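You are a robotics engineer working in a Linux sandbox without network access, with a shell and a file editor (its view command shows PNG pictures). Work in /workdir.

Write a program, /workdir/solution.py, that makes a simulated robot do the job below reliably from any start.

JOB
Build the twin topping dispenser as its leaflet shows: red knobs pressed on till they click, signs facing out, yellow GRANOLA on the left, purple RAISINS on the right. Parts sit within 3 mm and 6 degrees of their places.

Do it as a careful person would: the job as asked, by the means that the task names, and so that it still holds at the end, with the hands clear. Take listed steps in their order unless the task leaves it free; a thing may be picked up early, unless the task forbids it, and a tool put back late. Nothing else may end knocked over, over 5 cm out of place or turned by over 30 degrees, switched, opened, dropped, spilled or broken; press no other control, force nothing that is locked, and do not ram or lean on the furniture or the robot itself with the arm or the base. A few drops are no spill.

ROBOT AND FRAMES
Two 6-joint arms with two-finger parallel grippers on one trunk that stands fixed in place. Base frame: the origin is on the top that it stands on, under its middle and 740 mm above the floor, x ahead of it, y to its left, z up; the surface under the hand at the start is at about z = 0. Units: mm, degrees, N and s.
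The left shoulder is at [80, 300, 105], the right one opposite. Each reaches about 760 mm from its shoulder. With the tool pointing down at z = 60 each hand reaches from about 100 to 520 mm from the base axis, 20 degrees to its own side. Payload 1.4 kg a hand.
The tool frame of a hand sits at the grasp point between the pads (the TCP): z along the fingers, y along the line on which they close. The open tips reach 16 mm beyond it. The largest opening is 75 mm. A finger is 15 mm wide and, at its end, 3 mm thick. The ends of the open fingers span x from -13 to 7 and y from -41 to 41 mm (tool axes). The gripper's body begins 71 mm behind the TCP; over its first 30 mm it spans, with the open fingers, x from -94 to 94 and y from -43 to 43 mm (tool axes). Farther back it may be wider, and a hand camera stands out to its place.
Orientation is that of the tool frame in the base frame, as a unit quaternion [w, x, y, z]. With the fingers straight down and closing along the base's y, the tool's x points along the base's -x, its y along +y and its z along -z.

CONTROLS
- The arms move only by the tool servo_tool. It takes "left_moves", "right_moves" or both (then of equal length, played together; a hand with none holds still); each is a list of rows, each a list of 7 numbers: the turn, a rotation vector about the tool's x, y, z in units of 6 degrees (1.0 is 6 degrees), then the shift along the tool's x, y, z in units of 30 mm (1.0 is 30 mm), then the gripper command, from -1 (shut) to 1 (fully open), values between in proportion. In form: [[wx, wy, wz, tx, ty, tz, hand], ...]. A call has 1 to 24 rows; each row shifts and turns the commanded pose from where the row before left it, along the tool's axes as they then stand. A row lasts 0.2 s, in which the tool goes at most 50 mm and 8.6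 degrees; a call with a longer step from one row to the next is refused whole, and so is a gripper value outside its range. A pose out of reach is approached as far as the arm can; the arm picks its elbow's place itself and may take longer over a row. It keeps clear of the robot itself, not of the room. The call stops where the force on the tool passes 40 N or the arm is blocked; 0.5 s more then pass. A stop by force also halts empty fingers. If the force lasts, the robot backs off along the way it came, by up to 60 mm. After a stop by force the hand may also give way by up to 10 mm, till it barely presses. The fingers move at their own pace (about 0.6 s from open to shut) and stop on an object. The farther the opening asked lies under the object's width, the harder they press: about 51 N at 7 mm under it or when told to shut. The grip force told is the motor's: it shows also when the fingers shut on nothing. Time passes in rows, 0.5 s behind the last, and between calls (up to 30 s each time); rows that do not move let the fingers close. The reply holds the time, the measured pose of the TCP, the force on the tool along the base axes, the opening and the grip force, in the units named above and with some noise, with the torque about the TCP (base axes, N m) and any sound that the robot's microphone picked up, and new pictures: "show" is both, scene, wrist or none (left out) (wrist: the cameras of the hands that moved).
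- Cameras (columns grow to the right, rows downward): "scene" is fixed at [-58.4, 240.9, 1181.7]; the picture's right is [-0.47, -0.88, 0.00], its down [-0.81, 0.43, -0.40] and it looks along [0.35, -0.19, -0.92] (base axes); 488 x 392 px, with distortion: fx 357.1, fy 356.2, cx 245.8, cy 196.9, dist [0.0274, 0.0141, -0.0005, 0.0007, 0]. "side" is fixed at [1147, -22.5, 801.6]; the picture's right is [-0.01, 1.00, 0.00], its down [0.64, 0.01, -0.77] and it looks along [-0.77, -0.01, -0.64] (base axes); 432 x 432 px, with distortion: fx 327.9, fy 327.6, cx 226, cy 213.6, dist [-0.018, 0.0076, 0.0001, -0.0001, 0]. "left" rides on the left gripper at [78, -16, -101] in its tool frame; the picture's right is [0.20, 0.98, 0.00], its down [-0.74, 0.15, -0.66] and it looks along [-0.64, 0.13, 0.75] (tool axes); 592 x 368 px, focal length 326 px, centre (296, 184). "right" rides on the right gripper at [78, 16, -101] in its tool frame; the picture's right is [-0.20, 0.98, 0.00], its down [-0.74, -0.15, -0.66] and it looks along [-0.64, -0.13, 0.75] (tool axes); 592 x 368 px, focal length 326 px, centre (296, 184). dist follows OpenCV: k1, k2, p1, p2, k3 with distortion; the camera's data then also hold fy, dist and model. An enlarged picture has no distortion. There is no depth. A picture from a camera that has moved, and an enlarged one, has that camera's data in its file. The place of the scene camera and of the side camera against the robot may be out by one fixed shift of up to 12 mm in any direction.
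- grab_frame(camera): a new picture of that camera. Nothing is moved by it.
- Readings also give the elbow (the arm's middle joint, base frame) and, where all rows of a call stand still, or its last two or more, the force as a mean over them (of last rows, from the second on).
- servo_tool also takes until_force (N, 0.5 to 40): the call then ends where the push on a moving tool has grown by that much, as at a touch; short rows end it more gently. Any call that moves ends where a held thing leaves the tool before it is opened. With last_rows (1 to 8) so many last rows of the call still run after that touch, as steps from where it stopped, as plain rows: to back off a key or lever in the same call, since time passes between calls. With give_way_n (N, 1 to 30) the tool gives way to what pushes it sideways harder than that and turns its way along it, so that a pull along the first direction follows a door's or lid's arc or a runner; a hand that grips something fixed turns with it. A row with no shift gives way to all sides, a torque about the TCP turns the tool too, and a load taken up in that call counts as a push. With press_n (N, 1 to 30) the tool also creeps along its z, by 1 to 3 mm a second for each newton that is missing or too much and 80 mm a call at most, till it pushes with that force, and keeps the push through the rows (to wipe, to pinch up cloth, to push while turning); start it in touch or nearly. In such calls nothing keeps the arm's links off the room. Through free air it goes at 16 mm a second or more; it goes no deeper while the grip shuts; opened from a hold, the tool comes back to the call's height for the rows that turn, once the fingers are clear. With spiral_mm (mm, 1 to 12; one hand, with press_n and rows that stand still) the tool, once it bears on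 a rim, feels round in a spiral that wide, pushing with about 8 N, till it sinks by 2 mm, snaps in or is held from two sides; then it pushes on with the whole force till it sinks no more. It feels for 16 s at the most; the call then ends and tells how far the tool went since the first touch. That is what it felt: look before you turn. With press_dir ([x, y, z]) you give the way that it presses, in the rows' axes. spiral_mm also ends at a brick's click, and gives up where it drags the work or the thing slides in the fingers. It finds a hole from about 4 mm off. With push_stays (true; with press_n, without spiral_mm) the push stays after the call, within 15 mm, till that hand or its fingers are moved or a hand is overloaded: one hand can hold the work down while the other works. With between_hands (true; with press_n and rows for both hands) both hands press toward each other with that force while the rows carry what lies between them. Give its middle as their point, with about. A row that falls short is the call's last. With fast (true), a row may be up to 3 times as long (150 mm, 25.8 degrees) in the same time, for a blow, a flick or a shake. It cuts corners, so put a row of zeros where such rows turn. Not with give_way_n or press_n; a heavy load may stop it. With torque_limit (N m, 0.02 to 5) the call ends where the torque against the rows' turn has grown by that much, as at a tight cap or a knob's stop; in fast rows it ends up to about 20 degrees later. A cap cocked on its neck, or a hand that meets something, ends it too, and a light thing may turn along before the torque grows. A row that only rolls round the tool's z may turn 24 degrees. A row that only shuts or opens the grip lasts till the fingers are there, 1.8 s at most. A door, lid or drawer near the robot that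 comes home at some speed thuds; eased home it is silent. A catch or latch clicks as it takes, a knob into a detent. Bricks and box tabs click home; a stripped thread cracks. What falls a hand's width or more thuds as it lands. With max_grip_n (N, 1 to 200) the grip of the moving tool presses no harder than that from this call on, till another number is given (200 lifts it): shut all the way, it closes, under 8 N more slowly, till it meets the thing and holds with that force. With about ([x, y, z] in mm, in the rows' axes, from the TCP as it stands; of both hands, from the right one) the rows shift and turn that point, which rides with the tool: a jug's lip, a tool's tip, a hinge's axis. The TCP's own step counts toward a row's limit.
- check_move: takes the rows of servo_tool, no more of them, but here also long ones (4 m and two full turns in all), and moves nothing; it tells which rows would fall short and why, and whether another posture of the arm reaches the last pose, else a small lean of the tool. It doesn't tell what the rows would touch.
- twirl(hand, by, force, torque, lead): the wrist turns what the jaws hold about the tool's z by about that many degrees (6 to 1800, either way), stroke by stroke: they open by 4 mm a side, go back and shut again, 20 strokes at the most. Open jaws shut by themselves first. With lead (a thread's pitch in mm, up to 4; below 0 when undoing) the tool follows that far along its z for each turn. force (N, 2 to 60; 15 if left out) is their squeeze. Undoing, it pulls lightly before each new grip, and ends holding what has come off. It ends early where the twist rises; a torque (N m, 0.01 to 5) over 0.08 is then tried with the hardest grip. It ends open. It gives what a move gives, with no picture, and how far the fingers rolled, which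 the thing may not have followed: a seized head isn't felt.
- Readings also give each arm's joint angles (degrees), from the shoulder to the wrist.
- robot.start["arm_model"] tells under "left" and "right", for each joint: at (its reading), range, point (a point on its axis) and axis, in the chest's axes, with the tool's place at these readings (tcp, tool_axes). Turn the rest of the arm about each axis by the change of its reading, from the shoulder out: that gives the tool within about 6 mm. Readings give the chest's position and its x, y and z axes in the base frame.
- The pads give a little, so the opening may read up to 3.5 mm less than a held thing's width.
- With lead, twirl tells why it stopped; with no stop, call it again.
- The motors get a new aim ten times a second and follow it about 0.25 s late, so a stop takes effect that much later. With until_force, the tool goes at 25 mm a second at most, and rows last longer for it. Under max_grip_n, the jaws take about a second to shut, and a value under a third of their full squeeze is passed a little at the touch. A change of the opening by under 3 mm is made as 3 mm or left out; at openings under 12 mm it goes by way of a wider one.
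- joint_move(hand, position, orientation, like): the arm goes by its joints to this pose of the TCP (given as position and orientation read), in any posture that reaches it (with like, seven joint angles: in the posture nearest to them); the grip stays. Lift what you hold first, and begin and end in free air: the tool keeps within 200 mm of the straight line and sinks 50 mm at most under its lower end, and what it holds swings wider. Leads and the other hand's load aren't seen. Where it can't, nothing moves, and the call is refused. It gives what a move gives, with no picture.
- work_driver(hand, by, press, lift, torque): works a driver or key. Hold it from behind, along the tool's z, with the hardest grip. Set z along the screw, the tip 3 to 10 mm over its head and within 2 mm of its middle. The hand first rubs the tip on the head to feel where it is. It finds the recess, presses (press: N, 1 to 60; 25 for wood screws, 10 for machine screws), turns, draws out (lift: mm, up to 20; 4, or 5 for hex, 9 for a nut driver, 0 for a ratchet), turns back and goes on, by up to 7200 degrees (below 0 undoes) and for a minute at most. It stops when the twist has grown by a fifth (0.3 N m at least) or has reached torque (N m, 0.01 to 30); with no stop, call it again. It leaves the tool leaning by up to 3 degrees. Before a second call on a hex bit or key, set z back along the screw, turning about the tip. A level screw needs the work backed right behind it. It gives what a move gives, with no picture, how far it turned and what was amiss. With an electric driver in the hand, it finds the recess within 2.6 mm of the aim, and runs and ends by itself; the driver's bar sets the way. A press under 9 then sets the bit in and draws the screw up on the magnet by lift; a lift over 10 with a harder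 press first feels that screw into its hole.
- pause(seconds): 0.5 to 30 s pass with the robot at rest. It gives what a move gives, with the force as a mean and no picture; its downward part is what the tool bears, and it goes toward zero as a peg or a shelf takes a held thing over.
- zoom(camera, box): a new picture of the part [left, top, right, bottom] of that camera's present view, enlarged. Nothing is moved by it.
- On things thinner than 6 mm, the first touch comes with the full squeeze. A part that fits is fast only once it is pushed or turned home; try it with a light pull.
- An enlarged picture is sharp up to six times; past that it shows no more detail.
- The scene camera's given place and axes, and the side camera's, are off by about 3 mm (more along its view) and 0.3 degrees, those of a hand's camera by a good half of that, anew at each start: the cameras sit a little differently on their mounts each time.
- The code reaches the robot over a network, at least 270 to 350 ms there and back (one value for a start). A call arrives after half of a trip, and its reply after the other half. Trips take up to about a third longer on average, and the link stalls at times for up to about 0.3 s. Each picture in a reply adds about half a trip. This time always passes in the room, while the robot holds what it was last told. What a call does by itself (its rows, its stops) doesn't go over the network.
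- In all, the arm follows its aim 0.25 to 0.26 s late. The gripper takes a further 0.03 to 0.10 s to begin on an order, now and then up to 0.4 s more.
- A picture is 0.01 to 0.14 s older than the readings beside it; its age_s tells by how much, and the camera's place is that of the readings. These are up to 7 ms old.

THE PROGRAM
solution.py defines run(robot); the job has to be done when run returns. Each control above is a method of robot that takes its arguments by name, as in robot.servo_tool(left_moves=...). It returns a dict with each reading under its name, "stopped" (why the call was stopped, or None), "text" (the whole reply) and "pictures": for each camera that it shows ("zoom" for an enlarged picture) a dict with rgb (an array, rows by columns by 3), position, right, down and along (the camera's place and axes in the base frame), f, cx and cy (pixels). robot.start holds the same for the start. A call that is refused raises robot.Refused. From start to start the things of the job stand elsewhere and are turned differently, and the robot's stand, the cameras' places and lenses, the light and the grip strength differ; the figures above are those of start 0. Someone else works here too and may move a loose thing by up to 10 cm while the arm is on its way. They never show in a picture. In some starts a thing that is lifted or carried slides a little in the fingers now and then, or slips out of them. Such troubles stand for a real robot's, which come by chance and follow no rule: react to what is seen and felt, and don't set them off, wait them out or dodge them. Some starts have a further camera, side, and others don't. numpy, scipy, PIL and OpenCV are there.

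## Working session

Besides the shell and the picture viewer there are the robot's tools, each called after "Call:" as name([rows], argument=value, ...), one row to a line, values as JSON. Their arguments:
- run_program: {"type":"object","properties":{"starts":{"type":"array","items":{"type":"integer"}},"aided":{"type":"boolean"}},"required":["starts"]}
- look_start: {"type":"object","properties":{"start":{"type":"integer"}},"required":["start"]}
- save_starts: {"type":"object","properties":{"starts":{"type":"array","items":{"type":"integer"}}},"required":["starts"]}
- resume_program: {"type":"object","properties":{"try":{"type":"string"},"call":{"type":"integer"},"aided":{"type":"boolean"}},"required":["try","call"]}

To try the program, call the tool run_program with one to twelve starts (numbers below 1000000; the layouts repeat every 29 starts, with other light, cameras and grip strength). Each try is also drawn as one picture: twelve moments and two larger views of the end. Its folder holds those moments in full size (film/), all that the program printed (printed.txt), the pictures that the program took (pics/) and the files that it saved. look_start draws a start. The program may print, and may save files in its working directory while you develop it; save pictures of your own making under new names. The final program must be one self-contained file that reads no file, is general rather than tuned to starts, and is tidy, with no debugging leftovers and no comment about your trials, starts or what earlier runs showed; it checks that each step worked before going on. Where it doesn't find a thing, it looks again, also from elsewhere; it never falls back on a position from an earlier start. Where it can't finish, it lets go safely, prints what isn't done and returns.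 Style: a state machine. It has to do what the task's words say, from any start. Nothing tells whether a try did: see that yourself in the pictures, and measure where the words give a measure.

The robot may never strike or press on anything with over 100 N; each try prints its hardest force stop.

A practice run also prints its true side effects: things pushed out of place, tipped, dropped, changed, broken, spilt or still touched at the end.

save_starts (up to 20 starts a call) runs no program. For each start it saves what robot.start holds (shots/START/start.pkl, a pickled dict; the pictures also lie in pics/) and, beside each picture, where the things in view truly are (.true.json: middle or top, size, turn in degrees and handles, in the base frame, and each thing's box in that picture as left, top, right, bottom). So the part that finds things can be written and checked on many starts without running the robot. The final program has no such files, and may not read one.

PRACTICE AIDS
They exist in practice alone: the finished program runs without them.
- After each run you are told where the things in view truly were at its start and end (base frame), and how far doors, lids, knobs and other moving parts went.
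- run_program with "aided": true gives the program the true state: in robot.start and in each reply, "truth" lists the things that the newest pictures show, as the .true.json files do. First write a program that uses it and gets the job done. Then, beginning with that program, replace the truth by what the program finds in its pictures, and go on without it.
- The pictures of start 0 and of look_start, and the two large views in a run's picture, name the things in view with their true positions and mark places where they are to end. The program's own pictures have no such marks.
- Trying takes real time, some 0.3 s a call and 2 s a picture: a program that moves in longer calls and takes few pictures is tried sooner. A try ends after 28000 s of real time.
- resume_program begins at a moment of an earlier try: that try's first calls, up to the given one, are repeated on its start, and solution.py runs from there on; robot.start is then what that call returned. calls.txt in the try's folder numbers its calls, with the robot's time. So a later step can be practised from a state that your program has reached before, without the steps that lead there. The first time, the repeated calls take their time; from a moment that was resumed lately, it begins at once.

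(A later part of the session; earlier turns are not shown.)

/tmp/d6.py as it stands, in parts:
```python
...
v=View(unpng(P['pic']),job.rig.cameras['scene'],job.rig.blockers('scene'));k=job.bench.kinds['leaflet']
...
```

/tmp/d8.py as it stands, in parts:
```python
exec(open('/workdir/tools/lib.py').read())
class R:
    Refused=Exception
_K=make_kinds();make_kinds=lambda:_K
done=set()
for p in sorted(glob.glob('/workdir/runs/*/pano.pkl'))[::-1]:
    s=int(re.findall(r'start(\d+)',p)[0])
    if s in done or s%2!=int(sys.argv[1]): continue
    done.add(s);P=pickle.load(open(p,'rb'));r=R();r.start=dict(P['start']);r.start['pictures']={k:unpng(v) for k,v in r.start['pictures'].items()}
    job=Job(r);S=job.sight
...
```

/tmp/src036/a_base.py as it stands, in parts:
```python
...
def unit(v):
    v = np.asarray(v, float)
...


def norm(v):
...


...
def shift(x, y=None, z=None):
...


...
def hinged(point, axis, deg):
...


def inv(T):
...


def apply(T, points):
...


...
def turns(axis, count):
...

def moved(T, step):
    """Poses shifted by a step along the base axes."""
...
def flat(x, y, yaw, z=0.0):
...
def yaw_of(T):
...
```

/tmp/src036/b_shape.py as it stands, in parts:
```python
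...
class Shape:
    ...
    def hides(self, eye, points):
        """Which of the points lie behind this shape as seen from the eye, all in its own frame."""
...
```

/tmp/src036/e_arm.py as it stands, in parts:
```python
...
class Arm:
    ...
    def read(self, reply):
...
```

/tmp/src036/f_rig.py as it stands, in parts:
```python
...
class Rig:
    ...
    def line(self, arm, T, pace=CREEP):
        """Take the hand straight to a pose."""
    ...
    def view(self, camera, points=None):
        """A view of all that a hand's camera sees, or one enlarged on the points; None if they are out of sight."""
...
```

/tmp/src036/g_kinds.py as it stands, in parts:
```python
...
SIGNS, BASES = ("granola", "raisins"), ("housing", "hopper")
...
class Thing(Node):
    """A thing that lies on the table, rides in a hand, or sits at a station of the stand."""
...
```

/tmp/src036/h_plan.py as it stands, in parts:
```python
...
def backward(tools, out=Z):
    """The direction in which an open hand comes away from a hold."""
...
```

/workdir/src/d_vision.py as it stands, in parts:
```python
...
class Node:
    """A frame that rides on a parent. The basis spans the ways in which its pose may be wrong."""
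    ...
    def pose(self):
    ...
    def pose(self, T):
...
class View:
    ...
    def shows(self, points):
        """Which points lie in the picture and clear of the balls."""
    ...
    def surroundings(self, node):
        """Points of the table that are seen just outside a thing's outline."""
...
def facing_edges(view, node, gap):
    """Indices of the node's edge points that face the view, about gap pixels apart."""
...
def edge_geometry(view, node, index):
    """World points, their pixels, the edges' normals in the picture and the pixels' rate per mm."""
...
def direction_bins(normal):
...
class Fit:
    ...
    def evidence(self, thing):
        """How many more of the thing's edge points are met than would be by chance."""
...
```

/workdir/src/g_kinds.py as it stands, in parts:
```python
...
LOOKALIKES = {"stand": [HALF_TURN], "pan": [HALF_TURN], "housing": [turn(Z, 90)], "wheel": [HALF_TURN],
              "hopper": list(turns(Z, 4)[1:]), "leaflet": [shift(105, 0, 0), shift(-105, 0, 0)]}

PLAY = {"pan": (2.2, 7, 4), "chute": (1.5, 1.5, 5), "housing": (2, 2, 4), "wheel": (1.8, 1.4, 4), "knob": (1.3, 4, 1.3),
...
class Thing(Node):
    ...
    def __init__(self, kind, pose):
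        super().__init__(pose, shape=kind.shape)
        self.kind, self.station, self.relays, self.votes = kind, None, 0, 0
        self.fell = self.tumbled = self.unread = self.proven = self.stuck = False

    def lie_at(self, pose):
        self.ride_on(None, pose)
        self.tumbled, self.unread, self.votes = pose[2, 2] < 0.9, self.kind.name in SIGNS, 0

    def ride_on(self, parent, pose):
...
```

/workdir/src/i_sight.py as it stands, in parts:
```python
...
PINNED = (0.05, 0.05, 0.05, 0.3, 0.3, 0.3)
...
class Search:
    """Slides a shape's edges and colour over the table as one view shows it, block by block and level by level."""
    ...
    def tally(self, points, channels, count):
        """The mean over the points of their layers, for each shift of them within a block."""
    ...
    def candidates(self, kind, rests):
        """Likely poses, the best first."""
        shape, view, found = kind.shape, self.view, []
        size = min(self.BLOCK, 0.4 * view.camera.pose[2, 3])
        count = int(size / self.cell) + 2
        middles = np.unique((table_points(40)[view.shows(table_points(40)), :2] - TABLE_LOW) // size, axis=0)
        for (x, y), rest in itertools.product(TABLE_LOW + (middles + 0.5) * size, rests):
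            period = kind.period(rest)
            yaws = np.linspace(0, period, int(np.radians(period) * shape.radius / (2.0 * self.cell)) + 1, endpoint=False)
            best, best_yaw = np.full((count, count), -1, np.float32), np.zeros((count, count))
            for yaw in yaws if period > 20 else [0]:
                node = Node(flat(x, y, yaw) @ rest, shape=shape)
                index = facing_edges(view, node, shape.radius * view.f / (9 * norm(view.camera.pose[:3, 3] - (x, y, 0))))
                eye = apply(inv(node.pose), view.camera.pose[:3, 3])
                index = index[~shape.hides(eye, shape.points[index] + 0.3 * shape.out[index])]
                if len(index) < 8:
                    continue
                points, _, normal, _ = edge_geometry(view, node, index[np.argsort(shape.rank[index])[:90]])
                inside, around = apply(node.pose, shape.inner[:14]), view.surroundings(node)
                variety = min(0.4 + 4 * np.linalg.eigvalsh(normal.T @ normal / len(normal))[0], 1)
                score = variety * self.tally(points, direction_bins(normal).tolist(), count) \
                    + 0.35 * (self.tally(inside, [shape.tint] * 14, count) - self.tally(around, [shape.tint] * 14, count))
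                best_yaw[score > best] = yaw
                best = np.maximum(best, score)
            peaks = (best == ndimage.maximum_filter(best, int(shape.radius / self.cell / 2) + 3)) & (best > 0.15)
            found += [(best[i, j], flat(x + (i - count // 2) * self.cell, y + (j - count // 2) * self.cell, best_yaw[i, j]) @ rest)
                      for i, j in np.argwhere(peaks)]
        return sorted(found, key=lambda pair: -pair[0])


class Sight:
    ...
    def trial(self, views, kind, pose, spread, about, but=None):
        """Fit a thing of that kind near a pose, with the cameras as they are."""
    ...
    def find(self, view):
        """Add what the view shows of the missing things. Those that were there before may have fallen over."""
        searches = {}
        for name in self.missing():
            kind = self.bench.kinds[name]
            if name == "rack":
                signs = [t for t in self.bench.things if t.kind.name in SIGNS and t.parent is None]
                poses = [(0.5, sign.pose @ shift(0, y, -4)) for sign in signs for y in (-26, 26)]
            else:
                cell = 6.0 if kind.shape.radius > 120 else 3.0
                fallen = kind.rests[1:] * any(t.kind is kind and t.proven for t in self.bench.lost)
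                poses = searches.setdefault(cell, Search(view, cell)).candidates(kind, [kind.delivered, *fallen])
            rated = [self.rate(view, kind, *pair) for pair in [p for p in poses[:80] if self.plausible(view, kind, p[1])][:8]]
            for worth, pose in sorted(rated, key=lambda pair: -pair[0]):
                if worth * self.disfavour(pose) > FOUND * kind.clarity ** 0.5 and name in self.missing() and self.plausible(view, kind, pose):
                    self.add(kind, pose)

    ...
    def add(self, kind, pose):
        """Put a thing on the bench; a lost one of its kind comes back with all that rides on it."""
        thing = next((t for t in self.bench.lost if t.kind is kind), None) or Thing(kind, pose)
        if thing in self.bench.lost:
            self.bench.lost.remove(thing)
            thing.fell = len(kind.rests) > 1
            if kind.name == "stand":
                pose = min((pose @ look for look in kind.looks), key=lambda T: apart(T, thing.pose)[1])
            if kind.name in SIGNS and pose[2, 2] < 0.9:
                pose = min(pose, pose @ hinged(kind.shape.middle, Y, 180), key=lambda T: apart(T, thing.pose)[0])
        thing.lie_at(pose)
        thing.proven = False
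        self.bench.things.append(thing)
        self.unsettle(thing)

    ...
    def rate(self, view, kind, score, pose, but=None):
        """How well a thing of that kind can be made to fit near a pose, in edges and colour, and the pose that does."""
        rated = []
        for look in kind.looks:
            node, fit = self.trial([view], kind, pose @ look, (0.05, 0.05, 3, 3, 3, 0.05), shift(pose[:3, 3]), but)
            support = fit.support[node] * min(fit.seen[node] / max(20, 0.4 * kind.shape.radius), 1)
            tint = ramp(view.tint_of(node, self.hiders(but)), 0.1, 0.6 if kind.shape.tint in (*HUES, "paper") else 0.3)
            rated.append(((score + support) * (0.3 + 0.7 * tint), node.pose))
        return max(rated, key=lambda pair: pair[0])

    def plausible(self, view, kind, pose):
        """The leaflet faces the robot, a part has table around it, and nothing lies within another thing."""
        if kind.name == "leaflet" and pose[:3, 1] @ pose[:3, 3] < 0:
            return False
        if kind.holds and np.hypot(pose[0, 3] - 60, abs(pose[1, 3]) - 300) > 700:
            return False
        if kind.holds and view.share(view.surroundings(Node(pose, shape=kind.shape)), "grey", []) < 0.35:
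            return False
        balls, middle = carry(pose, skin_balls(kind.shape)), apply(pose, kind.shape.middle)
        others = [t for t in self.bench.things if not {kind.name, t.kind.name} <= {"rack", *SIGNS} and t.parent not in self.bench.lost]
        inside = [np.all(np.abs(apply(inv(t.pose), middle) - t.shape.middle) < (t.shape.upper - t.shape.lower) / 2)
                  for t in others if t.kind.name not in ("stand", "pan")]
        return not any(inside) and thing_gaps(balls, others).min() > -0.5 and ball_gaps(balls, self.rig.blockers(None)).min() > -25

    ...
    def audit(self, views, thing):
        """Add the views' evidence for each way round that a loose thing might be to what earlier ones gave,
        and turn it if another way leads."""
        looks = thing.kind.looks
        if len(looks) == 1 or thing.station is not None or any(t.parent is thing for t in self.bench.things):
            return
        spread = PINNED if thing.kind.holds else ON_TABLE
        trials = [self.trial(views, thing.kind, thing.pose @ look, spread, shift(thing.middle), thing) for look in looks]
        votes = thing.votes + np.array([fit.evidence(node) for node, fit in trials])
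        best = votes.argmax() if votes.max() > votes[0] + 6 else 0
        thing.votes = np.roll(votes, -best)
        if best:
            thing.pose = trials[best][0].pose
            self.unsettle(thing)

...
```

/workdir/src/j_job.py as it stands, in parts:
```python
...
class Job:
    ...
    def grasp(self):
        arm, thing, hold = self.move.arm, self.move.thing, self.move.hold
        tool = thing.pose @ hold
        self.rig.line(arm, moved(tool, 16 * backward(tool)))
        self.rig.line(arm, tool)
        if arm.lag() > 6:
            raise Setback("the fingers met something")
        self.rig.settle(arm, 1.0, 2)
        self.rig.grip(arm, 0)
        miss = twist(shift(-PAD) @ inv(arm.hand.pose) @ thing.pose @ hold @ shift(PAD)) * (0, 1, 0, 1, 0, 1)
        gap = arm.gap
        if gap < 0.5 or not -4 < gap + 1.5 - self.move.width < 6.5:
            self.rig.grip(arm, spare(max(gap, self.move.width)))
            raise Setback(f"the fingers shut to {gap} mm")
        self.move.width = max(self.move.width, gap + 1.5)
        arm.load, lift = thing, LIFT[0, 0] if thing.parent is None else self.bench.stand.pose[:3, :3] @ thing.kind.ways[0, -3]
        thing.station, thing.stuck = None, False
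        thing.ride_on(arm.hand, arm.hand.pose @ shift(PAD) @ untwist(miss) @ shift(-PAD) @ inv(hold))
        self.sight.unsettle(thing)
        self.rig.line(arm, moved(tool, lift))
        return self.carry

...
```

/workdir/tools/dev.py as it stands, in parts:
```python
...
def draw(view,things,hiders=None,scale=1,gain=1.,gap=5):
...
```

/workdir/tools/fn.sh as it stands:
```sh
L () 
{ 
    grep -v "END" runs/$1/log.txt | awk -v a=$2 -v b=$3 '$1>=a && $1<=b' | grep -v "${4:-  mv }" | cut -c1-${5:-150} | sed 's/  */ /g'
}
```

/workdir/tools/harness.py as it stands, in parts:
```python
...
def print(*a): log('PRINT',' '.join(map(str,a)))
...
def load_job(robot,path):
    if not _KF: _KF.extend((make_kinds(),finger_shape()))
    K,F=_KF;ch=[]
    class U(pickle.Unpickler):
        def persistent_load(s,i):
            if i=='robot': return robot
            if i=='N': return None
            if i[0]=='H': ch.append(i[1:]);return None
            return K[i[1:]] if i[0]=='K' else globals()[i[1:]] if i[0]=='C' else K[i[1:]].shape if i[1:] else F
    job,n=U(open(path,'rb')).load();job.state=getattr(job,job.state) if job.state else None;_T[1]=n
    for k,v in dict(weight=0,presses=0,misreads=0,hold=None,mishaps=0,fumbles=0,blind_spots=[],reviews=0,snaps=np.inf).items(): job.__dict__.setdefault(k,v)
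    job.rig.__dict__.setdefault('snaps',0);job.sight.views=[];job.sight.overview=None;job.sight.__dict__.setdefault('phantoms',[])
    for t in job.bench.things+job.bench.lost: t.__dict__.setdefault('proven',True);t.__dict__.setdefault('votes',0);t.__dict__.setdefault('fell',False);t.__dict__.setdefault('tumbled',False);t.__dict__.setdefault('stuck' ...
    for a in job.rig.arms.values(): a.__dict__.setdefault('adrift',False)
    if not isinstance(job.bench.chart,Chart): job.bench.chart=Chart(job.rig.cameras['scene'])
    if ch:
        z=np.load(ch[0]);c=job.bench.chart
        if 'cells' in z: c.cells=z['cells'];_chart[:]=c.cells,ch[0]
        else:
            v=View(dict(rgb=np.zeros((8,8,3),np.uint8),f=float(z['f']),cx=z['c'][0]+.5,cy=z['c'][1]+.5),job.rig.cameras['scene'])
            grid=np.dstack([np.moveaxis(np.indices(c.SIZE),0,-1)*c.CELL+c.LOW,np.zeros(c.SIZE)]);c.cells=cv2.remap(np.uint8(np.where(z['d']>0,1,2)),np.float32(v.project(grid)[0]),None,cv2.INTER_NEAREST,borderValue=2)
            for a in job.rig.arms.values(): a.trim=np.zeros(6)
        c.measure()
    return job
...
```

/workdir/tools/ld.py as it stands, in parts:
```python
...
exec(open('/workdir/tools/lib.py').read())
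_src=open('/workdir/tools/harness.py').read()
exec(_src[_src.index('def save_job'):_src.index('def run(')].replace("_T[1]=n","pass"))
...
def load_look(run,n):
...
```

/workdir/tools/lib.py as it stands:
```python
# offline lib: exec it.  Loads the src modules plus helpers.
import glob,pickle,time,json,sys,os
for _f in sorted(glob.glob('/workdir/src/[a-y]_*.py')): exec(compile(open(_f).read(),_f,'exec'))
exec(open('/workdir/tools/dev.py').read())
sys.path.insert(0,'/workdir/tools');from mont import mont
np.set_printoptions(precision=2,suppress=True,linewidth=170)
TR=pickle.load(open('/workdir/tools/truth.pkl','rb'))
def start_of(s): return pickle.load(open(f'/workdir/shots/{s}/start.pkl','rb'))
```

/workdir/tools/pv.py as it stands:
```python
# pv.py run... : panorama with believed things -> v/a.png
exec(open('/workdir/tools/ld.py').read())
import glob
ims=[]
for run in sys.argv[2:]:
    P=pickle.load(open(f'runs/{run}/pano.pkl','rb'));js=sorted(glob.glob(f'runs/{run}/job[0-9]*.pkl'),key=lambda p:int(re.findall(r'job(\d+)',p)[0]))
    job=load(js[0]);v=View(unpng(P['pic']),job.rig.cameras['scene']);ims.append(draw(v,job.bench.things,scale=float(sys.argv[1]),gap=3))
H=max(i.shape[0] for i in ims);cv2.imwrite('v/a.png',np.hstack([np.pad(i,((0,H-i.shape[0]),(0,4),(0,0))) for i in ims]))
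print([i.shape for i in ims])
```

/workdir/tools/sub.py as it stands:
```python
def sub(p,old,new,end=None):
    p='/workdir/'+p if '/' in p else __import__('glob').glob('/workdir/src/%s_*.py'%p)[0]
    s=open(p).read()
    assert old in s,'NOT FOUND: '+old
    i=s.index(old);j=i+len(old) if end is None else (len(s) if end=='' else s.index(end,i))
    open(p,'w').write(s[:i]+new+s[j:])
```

View /workdir/v/a.png

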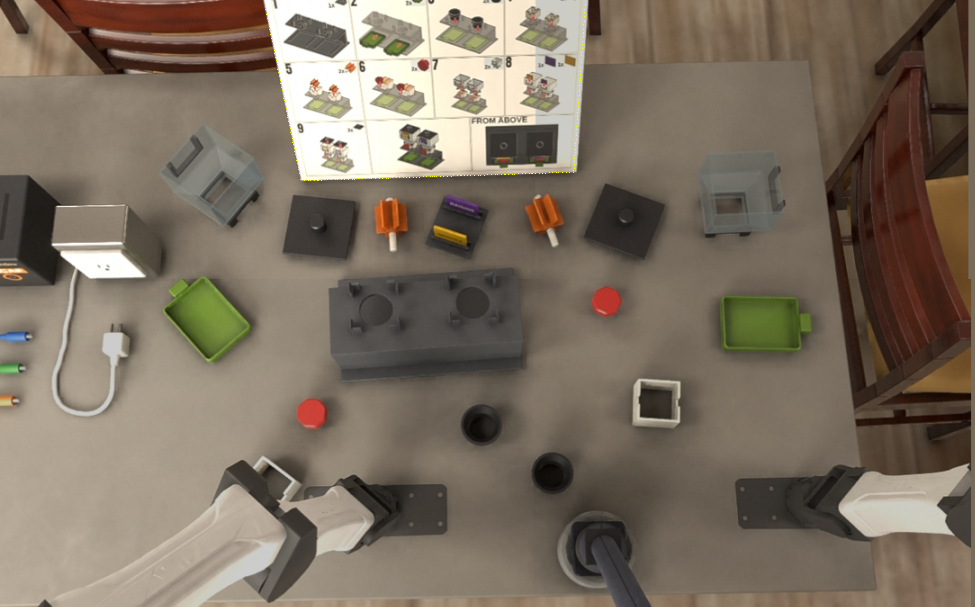

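```bash
cd /workdir && sed -n 1,8p /tmp/d6.py > /tmp/d9.py && cat >> /tmp/d9.py <<'EOF'
S=Search(v,6.);shape=k.shape;count=72
for yaw in (-92,-89.4,-87):
    node=Node(flat(570,210,yaw),shape=shape)
    index=facing_edges(v,node,shape.radius*v.f/(9*norm(v.camera.pose[:3,3]-(570,210,0))))
    eye=apply(inv(node.pose),v.camera.pose[:3,3]);n0=len(index)
    index=index[~shape.hides(eye,shape.points[index]+.3*shape.out[index])]
    pts,_,normal,_=edge_geometry(v,node,index[np.argsort(shape.rank[index])[:90]])
    E=S.tally(pts,direction_bins(normal).tolist(),count);I=S.tally(apply(node.pose,shape.inner[:14]),['paper']*14,count);A=S.tally(v.surroundings(node),['paper']*14,count)
    print(n0,len(index),v.shows(pts).mean(),min(0.4+4*np.linalg.eigvalsh(normal.T@normal/len(normal))[0],1),E[35:38,35:38].round(2).tolist(),I[36,36],A[36,36])
print([(round(sc,2),p[:2,3].round(),round(yaw_of(p))) for sc,p in c[:12]] if 0 else '')
c=S.candidates(k,[k.delivered]);print([(round(float(sc),2),p[:2,3].round(),round(yaw_of(p)),s.plausible(v,k,p)) for sc,p in c[:10]],shape.radius)
EOF
python /tmp/d9.py
```

```text
65 65 0.46153846153846156 1 [[0.10000000149011612, 0.15000000596046448, 0.17000000178813934], [0.11999999731779099, 0.1599999964237213, 0.18000000715255737], [0.12999999523162842, 0.1599999964237213, 0.17000000178813934]] 0.63285714 0.0
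65 65 0.4461538461538462 1 [[0.15000000596046448, 0.2199999988079071, 0.1599999964237213], [0.17000000178813934, 0.23999999463558197, 0.18000000715255737], [0.15000000596046448, 0.20000000298023224, 0.1599999964237213]] 0.5657143 0.04
65 65 0.46153846153846156 1 [[0.20000000298023224, 0.1599999964237213, 0.07999999821186066], [0.2199999988079071, 0.18000000715255737, 0.10999999940395355], [0.20000000298023224, 0.18000000715255737, 0.11999999731779099]] 0.44214284 0.047142856

[(0.44, array([582., 204.]), 92, False), (0.41, array([744., 204.]), 92, False), (0.4, array([144., 702.]), -148, False), (0.4, array([486., 396.]), -79, np.True_), (0.4, array([582., 318.]), -125, np.True_), (0.4, array([684., 360.]), -176, False), (0.38, array([480.,  42.]), 5, False), (0.38, array([522., 420.]), -92, np.True_), (0.36, array([594.,   6.]), 33, False), (0.35, array([426., 498.]), -87, np.True_)] 267.9422368206662
```

```bash
cd /workdir && cat > /tmp/e.py <<'EOF'
exec(open('/workdir/tools/sub.py').read())
sub('i','''                node = Node(flat(x, y, yaw) @ rest, shape=shape)
''','''                node = Node(flat(x, y, yaw) @ rest, shape=shape)
                if kind.name == "leaflet" and node.pose[0, 1] < 0.5:
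                    continue
''')
sub('i','''        """The leaflet faces the robot, a part has table around it, and nothing lies within another thing."""
        if kind.name == "leaflet" and pose[:3, 1] @ pose[:3, 3] < 0:
            return False
''','''        """A part is within reach and has table around it, and nothing lies within another thing."""
''')
sub('i','''        """Likely poses, the best first."""''','''        """Likely poses, the best first. The leaflet is taken to face the robot."""''')
EOF
python /tmp/e.py;python /tmp/d8.py 0 > /tmp/f1.txt & python /tmp/d8.py 1 > /tmp/f2.txt; wait; cat /tmp/f1.txt /tmp/f2.txt | cut -c1-70; python tools/pv.py 0.7 035_start36
```

```text
88 1.16 [ 572. -289.] -89 #0 t0.59 | 0.72 [ 566. -231.] -87 #1 t0.55 |
44 1.27 [561.  65.] -88 #0 t0.68 | 0.76 [556.  59.] -87 #1 t0.68 | 0.6
34 1.23 [568. -62.] -87 #0 t0.65 | 0.74 [562.  22.] -90 #1 t0.66 | 0.5
32 1.27 [554. 114.] -87 #0 t0.62 | 1.13 [554. 114.] -87 #1 t0.62 | 0.7
54 1.28 [565. 100.] -89 #0 t0.60 | 1.06 [565. 100.] -89 #1 t0.60 | 0.5
46 1.31 [582.   4.] -88 #0 t0.73 | 0.97 [577.   3.] -86 #1 t0.79 | 0.8
38 1.18 [ 561. -329.] -91 #0 t0.59 | 0.78 [ 556. -331.] -89 #1 t0.64 |
36 0.96 [506. -23.] -88 #0 t0.65 | 0.91 [511.  45.] -90 #1 t0.61 | 0.3
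6 1.35 [ 558. -116.] -90 #0 t0.64 | 0.73 [ 545. -114.] -85 #1 t0.64 | 
20 0.99 [566.  70.] -86 #0 t0.60 | 0.84 [566.  70.] -86 #1 t0.62 | 0.5
12 1.21 [554.  60.] -89 #0 t0.61 | 1.02 [554.  60.] -89 #2 t0.61 | 0.8
0 1.03 [550. -56.] -87 #1 t0.63 | 0.90 [547.  26.] -87 #0 t0.61 | 0.59
10 1.29 [567. -90.] -89 #0 t0.60 | 0.81 [563. -95.] -87 #1 t0.68 | 0.5
4 1.23 [ 576. -315.] -89 #0 t0.62 | 1.03 [ 576. -315.] -89 #2 t0.62 | 
2 1.07 [ 573. -150.] -93 #0 t0.55 | 0.60 [ 561. -366.] -93 #3 t0.44 | 
51 1.03 [564.  -3.] -88 #0 t0.59 | 0.99 [564.  -3.] -88 #1 t0.59 | 0.6
43 0.68 [558. 202.] -85 #0 t0.74 | 0.68 [580. 323.] -125 #1 t0.68 | 0.
37 1.35 [548.  34.] -93 #0 t0.62 | 0.96 [551.  85.] -93 #1 t0.57 | 0.6
35 1.22 [ 556. -104.] -89 #0 t0.58 | 1.08 [ 556. -104.] -89 #1 t0.58 |
59 1.29 [ 558. -308.] -89 #0 t0.63 | 1.04 [ 558. -309.] -89 #1 t0.63 |
41 1.04 [553.  58.] -87 #0 t0.62 | 0.61 [550.   1.] -71 #1 t0.60 | 0.5
33 1.10 [ 567. -289.] -89 #0 t0.64 | 0.58 [ 564. -302.] -87 #3 t0.57 |
29 0.99 [556. -44.] -88 #0 t0.70 | 0.76 [557. -85.] -85 #1 t0.62 | 0.5
49 0.87 [563.  46.] -85 #0 t0.57 | 0.80 [567.  46.] -86 #1 t0.54 | 0.7
9 1.29 [ 555. -327.] -91 #0 t0.60 | 1.01 [ 555. -332.] -91 #1 t0.56 | 
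7 1.27 [527. -32.] -90 #0 t0.64 | 1.07 [527. -33.] -90 #2 t0.64 | 0.84
5 0.98 [546. -58.] -86 #0 t0.63 | 0.94 [552. -99.] -87 #1 t0.61 | 0.54
3 0.95 [566. 110.] -84 #0 t0.67 | 0.78 [571. 112.] -85 #2 t0.60 | 0.50
1 1.16 [ 572. -298.] -89 #0 t0.61 | 0.64 [ 567. -307.] -88 #2 t0.61 | 
[(658, 1046, 3)]
```

View /workdir/v/a.png

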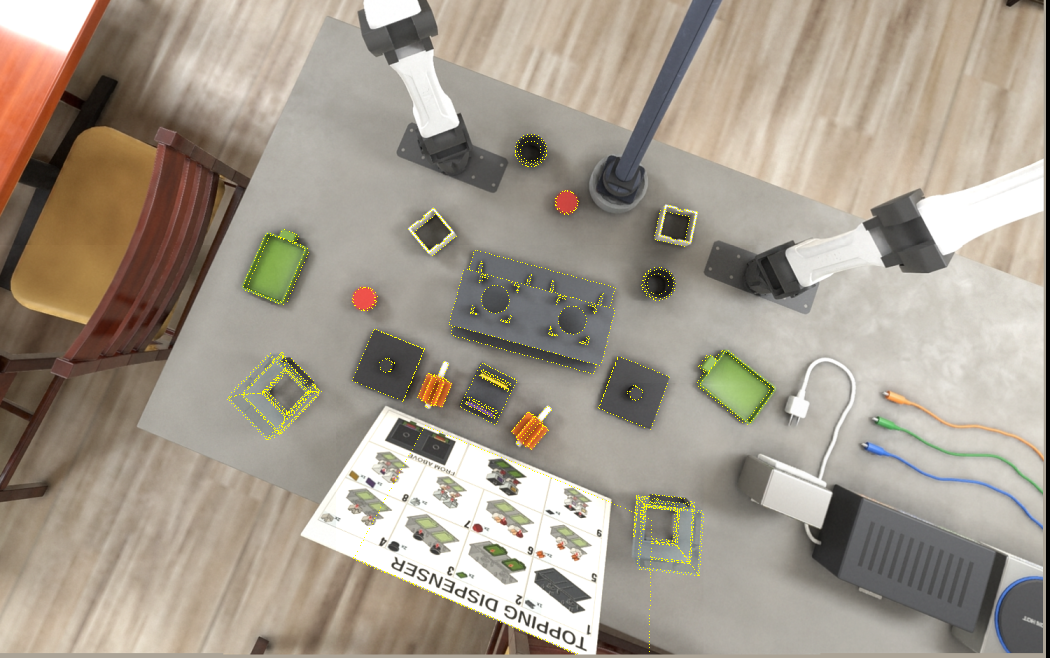

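```bash
cd /workdir && cat > /tmp/e.py <<'EOF'
exec(open('/workdir/tools/sub.py').read())
sub('i','''                inside, around = apply(node.pose, shape.inner[:14]), view.surroundings(node)
                variety = min(0.4 + 4 * np.linalg.eigvalsh(normal.T @ normal / len(normal))[0], 1)
                score = variety * self.tally(points, direction_bins(normal).tolist(), count) \\
                    + 0.35 * (self.tally(inside, [shape.tint] * 14, count) - self.tally(around, [shape.tint] * 14, count))
''','''                inside, around = (self.tally(p, [shape.tint] * len(p), count)
                                  for p in (apply(node.pose, shape.inner[:40 if large else 14]), view.surroundings(node)))
                variety = min(0.4 + 4 * np.linalg.eigvalsh(normal.T @ normal / len(normal))[0], 1)
                score = variety * self.tally(points, direction_bins(normal).tolist(), count) + 0.35 * (inside - around)
''')
sub('i','''        shape, view, found = kind.shape, self.view, []
''','''        shape, view, found, large = kind.shape, self.view, [], kind.name == "leaflet"
''')
sub('i','''if kind.name == "leaflet" and node.pose[0, 1] < 0.5:''','''if large and node.pose[0, 1] < 0.5:''')
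sub('i','''(0.05, 0.05, 3, 3, 3, 0.05), shift(pose[:3, 3]), but)''','''(0.05, 0.05, 3, spread, spread, 0.05), shift(pose[:3, 3]), but)''')
sub('i','''        rated = []
        for look in kind.looks:''','''        rated, spread = [], max(3, kind.shape.radius / 25)
        for look in kind.looks:''')
EOF
python /tmp/e.py; cat >> /tmp/d8.py <<'EOF'
    if s in (36,43,49,20,5,0,29,3): cv2.imwrite('/tmp/leaf%d.png'%s,draw(v,[Node(rated[0][1],shape=k.shape)],scale=480/v.rgb.shape[1],gap=2))
EOF
python /tmp/d8.py 0 > /tmp/f1.txt & python /tmp/d8.py 1 > /tmp/f2.txt; wait; cat /tmp/f1.txt /tmp/f2.txt | cut -c1-62 | paste - -; python - <<'EOF'
import cv2,numpy as np
ims=[cv2.imread('/tmp/leaf%d.png'%s) for s in (36,43,49,20,5,0)];ims=[cv2.resize(i,(480,330)) for i in ims]
cv2.imwrite('/workdir/v/a.png',np.vstack([np.hstack(ims[:3]),np.hstack(ims[3:])]))
EOF
```

```text
88 1.26 [ 572. -291.] -89 #0 t0.57 | 1.08 [ 572. -291.] -89 #1	44 1.28 [562.  64.] -88 #0 t0.68 | 1.03 [561.  64.] -88 #1 t0.
34 1.21 [568. -68.] -87 #0 t0.62 | 1.07 [568. -68.] -87 #1 t0.	32 1.28 [554. 114.] -87 #0 t0.62 | 0.98 [554. 114.] -87 #1 t0.
54 1.28 [565. 100.] -89 #0 t0.60 | 1.06 [565. 100.] -89 #1 t0.	46 1.09 [577.   3.] -86 #0 t0.80 | 1.00 [577.   3.] -86 #1 t0.
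38 1.22 [ 553. -328.] -91 #0 t0.65 | 0.95 [ 561. -328.] -91 #1	36 1.09 [511. -20.] -90 #0 t0.62 | 0.94 [511. -20.] -90 #1 t0.
6 1.37 [ 558. -116.] -90 #0 t0.64 | 1.15 [ 558. -116.] -90 #1 	20 1.00 [566.  70.] -86 #0 t0.62 | 0.87 [570.  73.] -88 #1 t0.
12 1.21 [554.  60.] -89 #0 t0.61 | 1.00 [554.  66.] -89 #1 t0.	0 1.00 [550. -56.] -87 #0 t0.63 | 0.99 [550. -56.] -87 #1 t0.6
10 1.27 [567. -90.] -89 #0 t0.59 | 1.06 [567. -89.] -89 #1 t0.	4 1.24 [ 576. -315.] -89 #0 t0.62 | 1.05 [ 576. -315.] -89 #1 
2 1.04 [ 573. -147.] -93 #0 t0.52 | 0.62 [ 561. -366.] -93 #2 	51 1.03 [564.  -3.] -87 #0 t0.58 | 0.98 [564.  -3.] -87 #1 t0.
43 1.07 [568. 209.] -88 #0 t0.81 | 0.68 [571.  98.] -88 #6 t0.	37 1.03 [543.  31.] -91 #0 t0.62 | 0.99 [550.  69.] -93 #1 t0.
35 1.24 [ 556. -104.] -89 #0 t0.58 | 1.06 [ 556. -104.] -89 #1	59 1.34 [ 558. -308.] -89 #0 t0.63 | 1.06 [ 558. -309.] -89 #1
41 1.15 [557.  62.] -89 #0 t0.58 | 0.99 [557.  70.] -89 #1 t0.	33 1.09 [ 567. -289.] -89 #0 t0.64 | 0.57 [ 566. -302.] -87 #1
29 1.12 [560. -46.] -87 #0 t0.65 | 0.84 [557. -45.] -88 #1 t0.	49 1.07 [567.  57.] -88 #0 t0.63 | 0.89 [567.  67.] -88 #1 t0.
9 1.30 [ 555. -327.] -91 #0 t0.62 | 1.15 [ 555. -328.] -91 #1 	7 1.24 [527. -32.] -90 #0 t0.62 | 1.05 [527. -32.] -90 #2 t0.6
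5 1.16 [550. -55.] -87 #0 t0.61 | 0.91 [549. -16.] -87 #1 t0.6	3 0.99 [570. 113.] -85 #0 t0.60 | 0.79 [570. 113.] -85 #1 t0.6
1 1.18 [ 572. -298.] -89 #0 t0.61 | 0.66 [ 567. -306.] -88 #1 	
```

View /workdir/v/a.png

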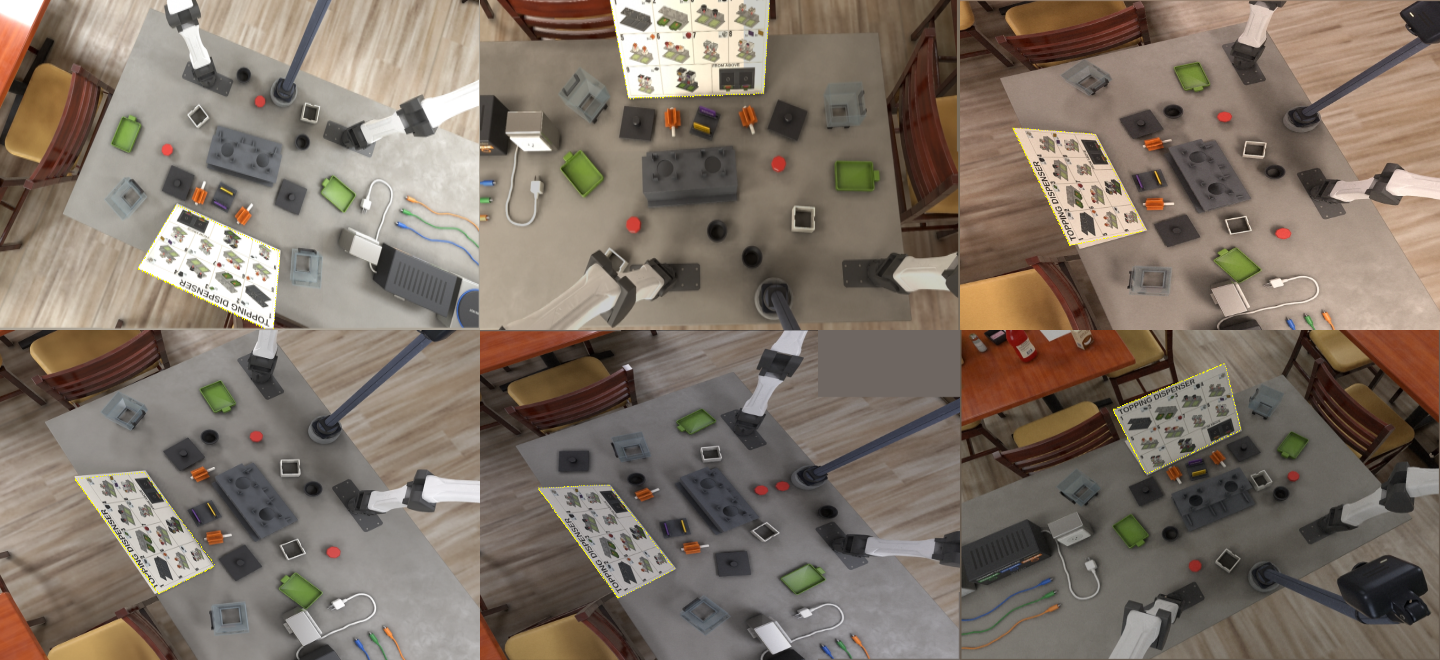

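```bash
cd /workdir && cat > /tmp/e.py <<'EOF'
exec(open('/workdir/tools/sub.py').read())
sub('g','''              "hopper": list(turns(Z, 4)[1:]), "leaflet": [shift(105, 0, 0), shift(-105, 0, 0)]}
''','''              "hopper": list(turns(Z, 4)[1:])}
UPSIDE_DOWN = {"housing": [hinged((0, 0, 20), axis, 180) for axis in (X, unit(X + Y))]}
''')
sub('g','''        self.kind, self.station, self.relays, self.votes = kind, None, 0, 0
        self.fell = self.tumbled = self.unread = self.proven = self.stuck = False
''','''        self.kind, self.station, self.relays, self.looks, self.votes = kind, None, 0, kind.looks, 0
        self.handled = self.fell = self.tumbled = self.unread = self.proven = self.stuck = False
''')
sub('g','''        self.tumbled, self.unread, self.votes = pose[2, 2] < 0.9, self.kind.name in SIGNS, 0
''','''        self.tumbled, self.unread = pose[2, 2] < 0.9, self.kind.name in SIGNS
        self.looks, self.votes = self.kind.looks + UPSIDE_DOWN.get(self.kind.name, []) * self.fell, 0
''')
sub('i','''        looks = thing.kind.looks
''','''        looks = thing.looks
''')
sub('i','''        thing.votes = np.roll(votes, -best)
        if best:
            thing.pose = trials[best][0].pose
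''','''        thing.votes, thing.looks = np.roll(votes, -best), list(inv(looks[best]) @ np.roll(looks, -best, 0))
        if best:
            thing.pose, thing.tumbled = trials[best][0].pose, thing.tumbled or looks[best][2, 2] < 0
''')
sub('i','''any(t.kind is kind and t.proven for t in self.bench.lost)''','''any(t.kind is kind and t.handled for t in self.bench.lost)''')
sub('i','''            thing.fell = len(kind.rests) > 1
''','''            thing.fell = thing.handled
''')
sub('i','''        thing = next((t for t in self.bench.lost if t.kind is kind), None) or Thing(kind, pose)
''','''        lost = [t for t in self.bench.lost if t.kind is kind]
        thing = max(lost, key=lambda t: t.handled) if lost else Thing(kind, pose)
''')
sub('i','''        if thing in self.bench.lost:
            self.bench.lost.remove(thing)''','''        if lost:
            self.bench.lost.remove(thing)''')
sub('j','''        tool = thing.pose @ hold
        self.rig.line(arm, moved(tool, 16 * backward(tool)))
''','''        tool, thing.handled = thing.pose @ hold, True
        self.rig.line(arm, moved(tool, 16 * backward(tool)))
''')
sub('tools/harness.py',"t.__dict__.setdefault('votes',0);","t.__dict__.setdefault('votes',0);t.__dict__.setdefault('handled',True);t.__dict__.setdefault('looks',t.kind.looks);")
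EOF
python /tmp/e.py; grep -n "^def hinged" -A4 src/a_base.py; grep -n "^def turn" -A6 src/a_base.py | head -20; cat > /tmp/d10.py <<'EOF'
exec(open('/workdir/tools/ld.py').read())
import glob
def test(run,n):
    job,views,sus=load_look(run,n);s=job.sight
    if sus is None or sus.kind.name!='housing': return
    fit=s.fit(views);looks=sus.kind.looks+UPSIDE_DOWN['housing']
    tr=[s.trial(views,sus.kind,sus.pose@l,PINNED,shift(sus.middle),sus) for l in looks]
    print(run,n,len(views),'carried' if sus.carried else sus.station,np.array([f.evidence(nd) for nd,f in tr]).round(1))
for n in range(76,105): test('036_start43',n)
EOF
python /tmp/d10.py
```

```text
51:def hinged(point, axis, deg):
52-    return shift(point) @ turn(axis, deg) @ shift(np.negative(point))
53-
54-
55-def inv(T):
43:def turn(axis, deg=None):
44-    """A turn by deg about axis, or by a rotation vector in degrees."""
45-    w = np.asarray(axis, float) if deg is None else unit(axis) * deg
46-    T = np.eye(4)
47-    T[:3, :3] = cv2.Rodrigues(np.radians(w))[0]
48-    return T
49-
--
85:def turns(axis, count):
86-    return np.array([turn(axis, 360 * k / count) for k in range(count)])
87-
88-
89-def moved(T, step):
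90-    """Poses shifted by a step along the base axes."""
91-    T = np.array(T)
036_start43 80 1 None [-0. -0. -0. -0.]
036_start43 81 3 None [146.9 112.5 127.  120.8]
036_start43 82 1 None [96.1 75.1 79.9 83.5]
036_start43 83 1 carried [81.7 61.  58.3 63.1]
036_start43 84 2 carried [131.4 100.6  99.5  96.3]
036_start43 85 1 carried [77.5 59.  58.1 64. ]
036_start43 86 3 carried [155.1 121.5 128.  124.5]
036_start43 87 3 carried [166.4 130.9 140.5 134.2]
036_start43 88 3 1 [174.3 116.5 149.2 143.1]
036_start43 89 1 None [-0. -0. -0. -0.]
036_start43 90 2 None [73.8 70.5 81.6 64.5]
036_start43 91 1 None [85.7 83.4 99.1 80. ]
036_start43 92 1 carried [ 89.5  89.2 104.6  87.1]
036_start43 93 1 carried [ 90.3  90.1 104.6  87.6]
036_start43 94 1 carried [47.4 34.3 41.3 32.4]
036_start43 95 3 carried [33.9 22.9 32.4 18.7]
036_start43 96 1 carried [ 98.9  93.3 115.2  88.2]
036_start43 97 1 None [82.7 79.7 96.1 69.6]
036_start43 98 1 None [19.  24.6 34.9 25. ]
036_start43 99 1 None [35.2 38.6 49.1 40.5]
036_start43 100 1 carried [36.7 42.7 54.8 42.4]
036_start43 101 1 carried [33.8 40.  54.7 40.6]
036_start43 102 1 carried [27.6 33.6 48.4 34.7]
036_start43 103 1 carried [29.4 35.5 50.4 36.3]
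036_start43 104 2 0 [24.1 34.2 43.  33.9]
```

```bash
cd /workdir && . tools/fn.sh; L 036_start88 630 700 "  mv \|look" 150 | head -24; echo ...; L 036_start88 760 880 "xxxx" 150 | grep -v " look" | head -90
```

```text
 648.1 c453 == grasp knob left st 1 cost 0.4 w 41 [ 0.0 -32.0 0.0] [ 0.0 -4.0 0.0] cpu 79
 655.8 c458 == carry knob left st 1 cost 0.4 w 42 [ 0.0 -32.0 0.0] [ 0.0 -4.0 0.0] cpu 79
 673.6 c465 == line_up knob left st 1 cost 0.2 w 42 [ 0.0 -32.0 0.0] [ 0.0 -4.0 0.0] cpu 80
 674.6 c468 miss [ 0.0 -32.0 0.0] 2.22 [ 0.5 -0.0 -0.1 -1.8 -2.3 -2.7] Terr [-0.3 0.7 0.8] tilt 92/90 yaw -1/-1
 674.6 c468 == line_up knob left st 1 cost 0.2 w 42 [ 0.0 -32.0 0.0] [ 0.0 -4.0 0.0] cpu 80
 679.3 c473 miss [ 0.0 -18.0 0.0] 0.96 [ 0.4 0.0 -0.4 1.2 -0.2 0.5] Terr [0.3 0.7 0.7] tilt 92/90 yaw -1/-1
 683.5 c478 miss [ 0.0 -18.0 0.0] 1.62 [ 0.3 -0.0 -0.2 2.1 0.5 0.5] Terr [0.4 0. 0.6] tilt 91/90 yaw -1/-1
 685.6 c481 miss [ 0.0 -18.0 0.0] 1.25 [-0.2 -0.0 -0.3 1.6 0.3 -1.1] Terr [0.9 1.2 1.1] tilt 91/90 yaw -1/-1
 688.7 c485 miss [ 0.0 -18.0 0.0] 1.00 [ 0.1 -0.0 -0.2 1.3 0.1 -0.8] Terr [0.2 0.5 0.9] tilt 91/90 yaw -1/-1
 692.9 c490 miss [ 0.0 -18.0 0.0] 1.20 [ 0.3 0.0 -0.1 0.1 0.1 1.6] Terr [-0.6 0.4 0.6] tilt 91/90 yaw -1/-1
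 695.2 c493 miss [ 0.0 -18.0 0.0] 1.90 [-0.1 -0.0 -0.2 2.5 0.4 -1.1] Terr [0.1 0.2 1.1] tilt 90/90 yaw -1/-1
 695.2 c493 PRINT line_up: the knob doesn't come into line
 695.2 c493 == recover knob left st 1 cost 0.2 w 42 [ 0.0 -32.0 0.0] [ 0.0 -4.0 0.0] cpu 81
 695.2 c493 == survey cpu 81
...
 760.7 c541 mv l n3 lag [ 0.7 0.3 0.7 -0.2 -5.0 -7.2] F [-0.9 9.3 2.2] gap 40.6
 761.7 c542 mv l n1 lag [ 0.1 0.0 -0.2 1.2 3.6 0.4] F [ 0.1 -2.0 1.0] gap 40.6
 762.7 c543 mv l n1 lag [ 0.2 0.1 -0.3 0.2 1.5 1.2] F [ 1.9 -1.5 0.1] gap 40.6
 763.7 c544 mv l n1 lag [ 0.1 -0.2 -0.3 -0.4 0.8 0.8] F [ 0.2 -2.5 1.2] gap 40.6
 763.7 c544 == brace knob left st 1 cost 0.6 w 42 [ 0.0 -32.0 0.0] [ 0.0 -4.0 0.0] cpu 86
 763.7 c545 TEXT right hand would fall short: row 24 (row 24: the arm would meet the robot's body; short by 54.0 mm and 14.0 degrees; no clear posture
 771.2 c548 mv r n25 lag [-0.3 -0.0 -0.0 1.1 -2.1 -0.1] F [ 0.0 -1.0 0.6] gap 0.0
 772.2 c549 mv r n1 lag [-0.1 -0.1 -0.0 -1.0 0.9 0.5] F [-0.5 0.7 -1.7] gap 0.0
 774.6 c551 mv r n5 lag [ 0.5 0.2 -0.4 0.1 0.0 -2.0] F [-0.6 -1.3 4.4] gap 0.0
 776.3 c553 mv r n3 lag [ -1.3 1.9 0.1 -4.1 -5.6 -10.2] F [-2.8 -1.7 13.1] gap 0.0
 778.2 c555 mv r n4 lag [ -4.2 4.6 1.3 -11.6 -13.7 -21.2] F [ 0.6 -0.1 21.1] gap 0.0
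 780.1 c557 mv r n4 lag [ -6.1 6.6 1.4 -17.1 -21.4 -29.4] F [-0.9 -0.9 26.6] gap 0.0
 780.1 c557 == press knob left st 1 cost 0.6 w 42 [ 0.0 -32.0 0.0] [ 0.0 -4.0 0.0] cpu 87
 782.2 c559 mv l n5 lag [ 3.6 1.3 0.0 -2.6 1.4 -20.8] F [-1.0 1.6 2.5] gap 40.6
 784.3 c561 mv l n4 lag [ 5.9 2.1 -0.3 -6.9 1.8 -35.6] F [2.6 1.9 2.0] gap 40.6
 786.0 c563 mv l n3 lag [ 7.5 2.5 0.0 -9.5 1.3 -46.4] F [ 0.5 13.5 5.0] gap 40.6
 787.7 c565 mv l n3 lag [ 9.6 3.0 0.2 -12.6 2.2 -58.9] F [-0.2 15.7 7.0] gap 40.6
 789.4 c567 mv l n3 lag [ 11.4 3.5 0.3 -15.2 3.7 -70.0] F [ 1.2 15.7 8.3] gap 40.6
 792.9 c569 mv l n12 lag [ 13.6 4.1 0.3 -18.8 5.5 -82.6] F [ 2.0 11.4 7.9] gap 40.6
 796.4 c571 mv l n12 lag [ 15.2 4.4 0.4 -21.3 7.5 -92.1] F [ 0.9 19.2 11.2] gap 40.6
 800.0 c573 mv l n12 lag [ 17.3 4.8 0.2 -25.4 10.0 -103.3] F [ 1.4 19.0 11.7] gap 40.6
 803.5 c575 mv l n12 lag [ 18.9 5.4 0.4 -28.2 12.2 -112.3] F [ 1.6 22.4 11.5] gap 40.6
 807.0 c577 mv l n12 lag [ 21.1 5.7 0.6 -31.9 15.3 -123.9] F [ 1.4 22.6 13.2] gap 40.6
 810.6 c579 mv l n12 lag [ 22.7 6.3 -0.1 -35.9 18.4 -133.9] F [ 2.4 21.4 14.2] gap 40.6
 814.1 c581 mv l n12 lag [ 25.1 6.6 0.4 -36.8 22.3 -146.5] F [ 3.6 22.9 15.0] gap 40.6
 815.9 c583 STOP stopped in row 4 (left hand): the force on the tool passed its limit at 40 N (the readings are from after the stop); the commanded po
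 817.7 c584 mv r n5 lag [ -5.6 6.7 1.9 -13.6 -16.3 -35.3] F [ 0.9 1.0 -0.6] gap 0.0
 819.5 c585 TEXT right hand out of reach, approached as far as the arm can: row 5 (row 5: joint 4 at its end (1 is at the shoulder); short by 5.0 mm a
 819.5 c585 PRINT press: the move stopped: out of reach
 819.5 c585 == recover knob left st 1 cost 0.6 w 42 [ 0.0 -32.0 0.0] [ 0.0 -4.0 0.0] cpu 87
 820.5 c586 mv l n1 lag [-0.2 -0.0 -0.3 -1.4 0.9 -1.3] F [0.7 4.5 1.0] gap 40.6
 822.3 c587 mv l n5 lag [-1.7 -0.6 -0.6 1.7 3.6 5.8] F [ 0.5 -2.2 0.4] gap 40.6
 823.3 c588 mv r n1 lag [ 0.0 0.0 0.0 -0.0 -0.0 0.0] F [-0.5 0.3 -1.8] gap 0.0
 825.5 c589 mv r n7 lag [ 0.1 0.2 0.0 -0.1 -0.7 -1.8] F [ 0.6 -0.6 -0.1] gap 0.0
 825.5 c589 == survey cpu 87
 838.7 c592 mv l n49 lag [ -3.3 -1.6 -0.7 3.2 19.3 -31.4] F [-1.3 -0.3 -3.5] gap 40.6
 838.7 c592 PRINT survey: the left arm is held back
 838.7 c592 == recover knob left st 1 cost 0.6 w 42 [ 0.0 -32.0 0.0] [ 0.0 -4.0 0.0] cpu 87
 839.8 c593 mv l n1 lag [ -2.9 -1.4 -0.5 0.5 19.1 -31.5] F [-1.7 0.4 -6.3] gap 40.6
 842.6 c594 mv l n10 lag [ -4.0 -0.5 -0.3 -0.6 26.0 -37.6] F [ 0.7 1.2 -0.8] gap 40.6
 842.6 c594 PRINT back_off: the left arm is held back
 843.7 c595 mv l n1 lag [ -4.5 0.1 -0.0 1.3 30.4 -39.6] F [-1.5 1.9 -3.3] gap 40.6
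 847.6 c596 mv l n15 lag [ -4.0 -0.5 -0.1 -0.6 27.8 -37.5] F [-1.0 2.6 3.9] gap 40.6
 847.6 c596 PRINT back_off: the left arm is held back
 848.6 c597 mv l n1 lag [ -4.4 0.3 -0.2 -0.3 30.2 -37.0] F [-1.5 1.6 -3.3] gap 40.6
 850.3 c598 TEXT left hand out of reach, approached as far as the arm can: row 4 (row 4: the arm can't take that pose from this posture; short by 4.0 
 850.3 c598 PRINT back_off: the move stopped: out of reach
 851.3 c599 mv l n1 lag [ 0.2 -0.3 0.0 -2.6 -2.9 1.8] F [-0.1 0.5 -1.3] gap 40.6
 856.1 c600 mv l n20 lag [-0.3 0.8 -0.1 0.2 -0.6 -4.8] F [ 0.5 -0.4 -0.7] gap 40.6
 856.1 c600 == survey cpu 88
 857.4 c601 mv l n2 lag [-0.4 0.6 0.1 0.4 -0.2 -4.5] F [-0.6 -1.0 -2.6] gap 40.6
 864.3 c603 mv r n25 lag [ 0.3 -0.2 0.2 -0.6 -2.6 -3.9] F [-2.2 -1.2 4.9] gap 0.0
 864.3 c612 == lay_aside knob left st 1 cost 0.6 w 42 [ 0.0 -32.0 0.0] [ 0.0 -4.0 0.0] cpu 89
 877.2 c614 mv l n28 lag [-0.1 -0.4 -0.4 -1.1 0.3 -2.1] F [-5.1 5.6 -1.9] gap 40.6
 879.0 c615 mv l n5 lag [ 0.1 -0.1 -0.2 -1.1 1.3 -1.7] F [-0.1 0.4 -1.2] gap 40.6
 879.0 c615 FORGET knob [301.0 -1.4 18.8]
 880.0 c616 mv l n1 lag [ 0.2 0.2 -0.1 -1.5 2.0 -1.4] F [0.0 0.0 0.0] gap 58.7
```

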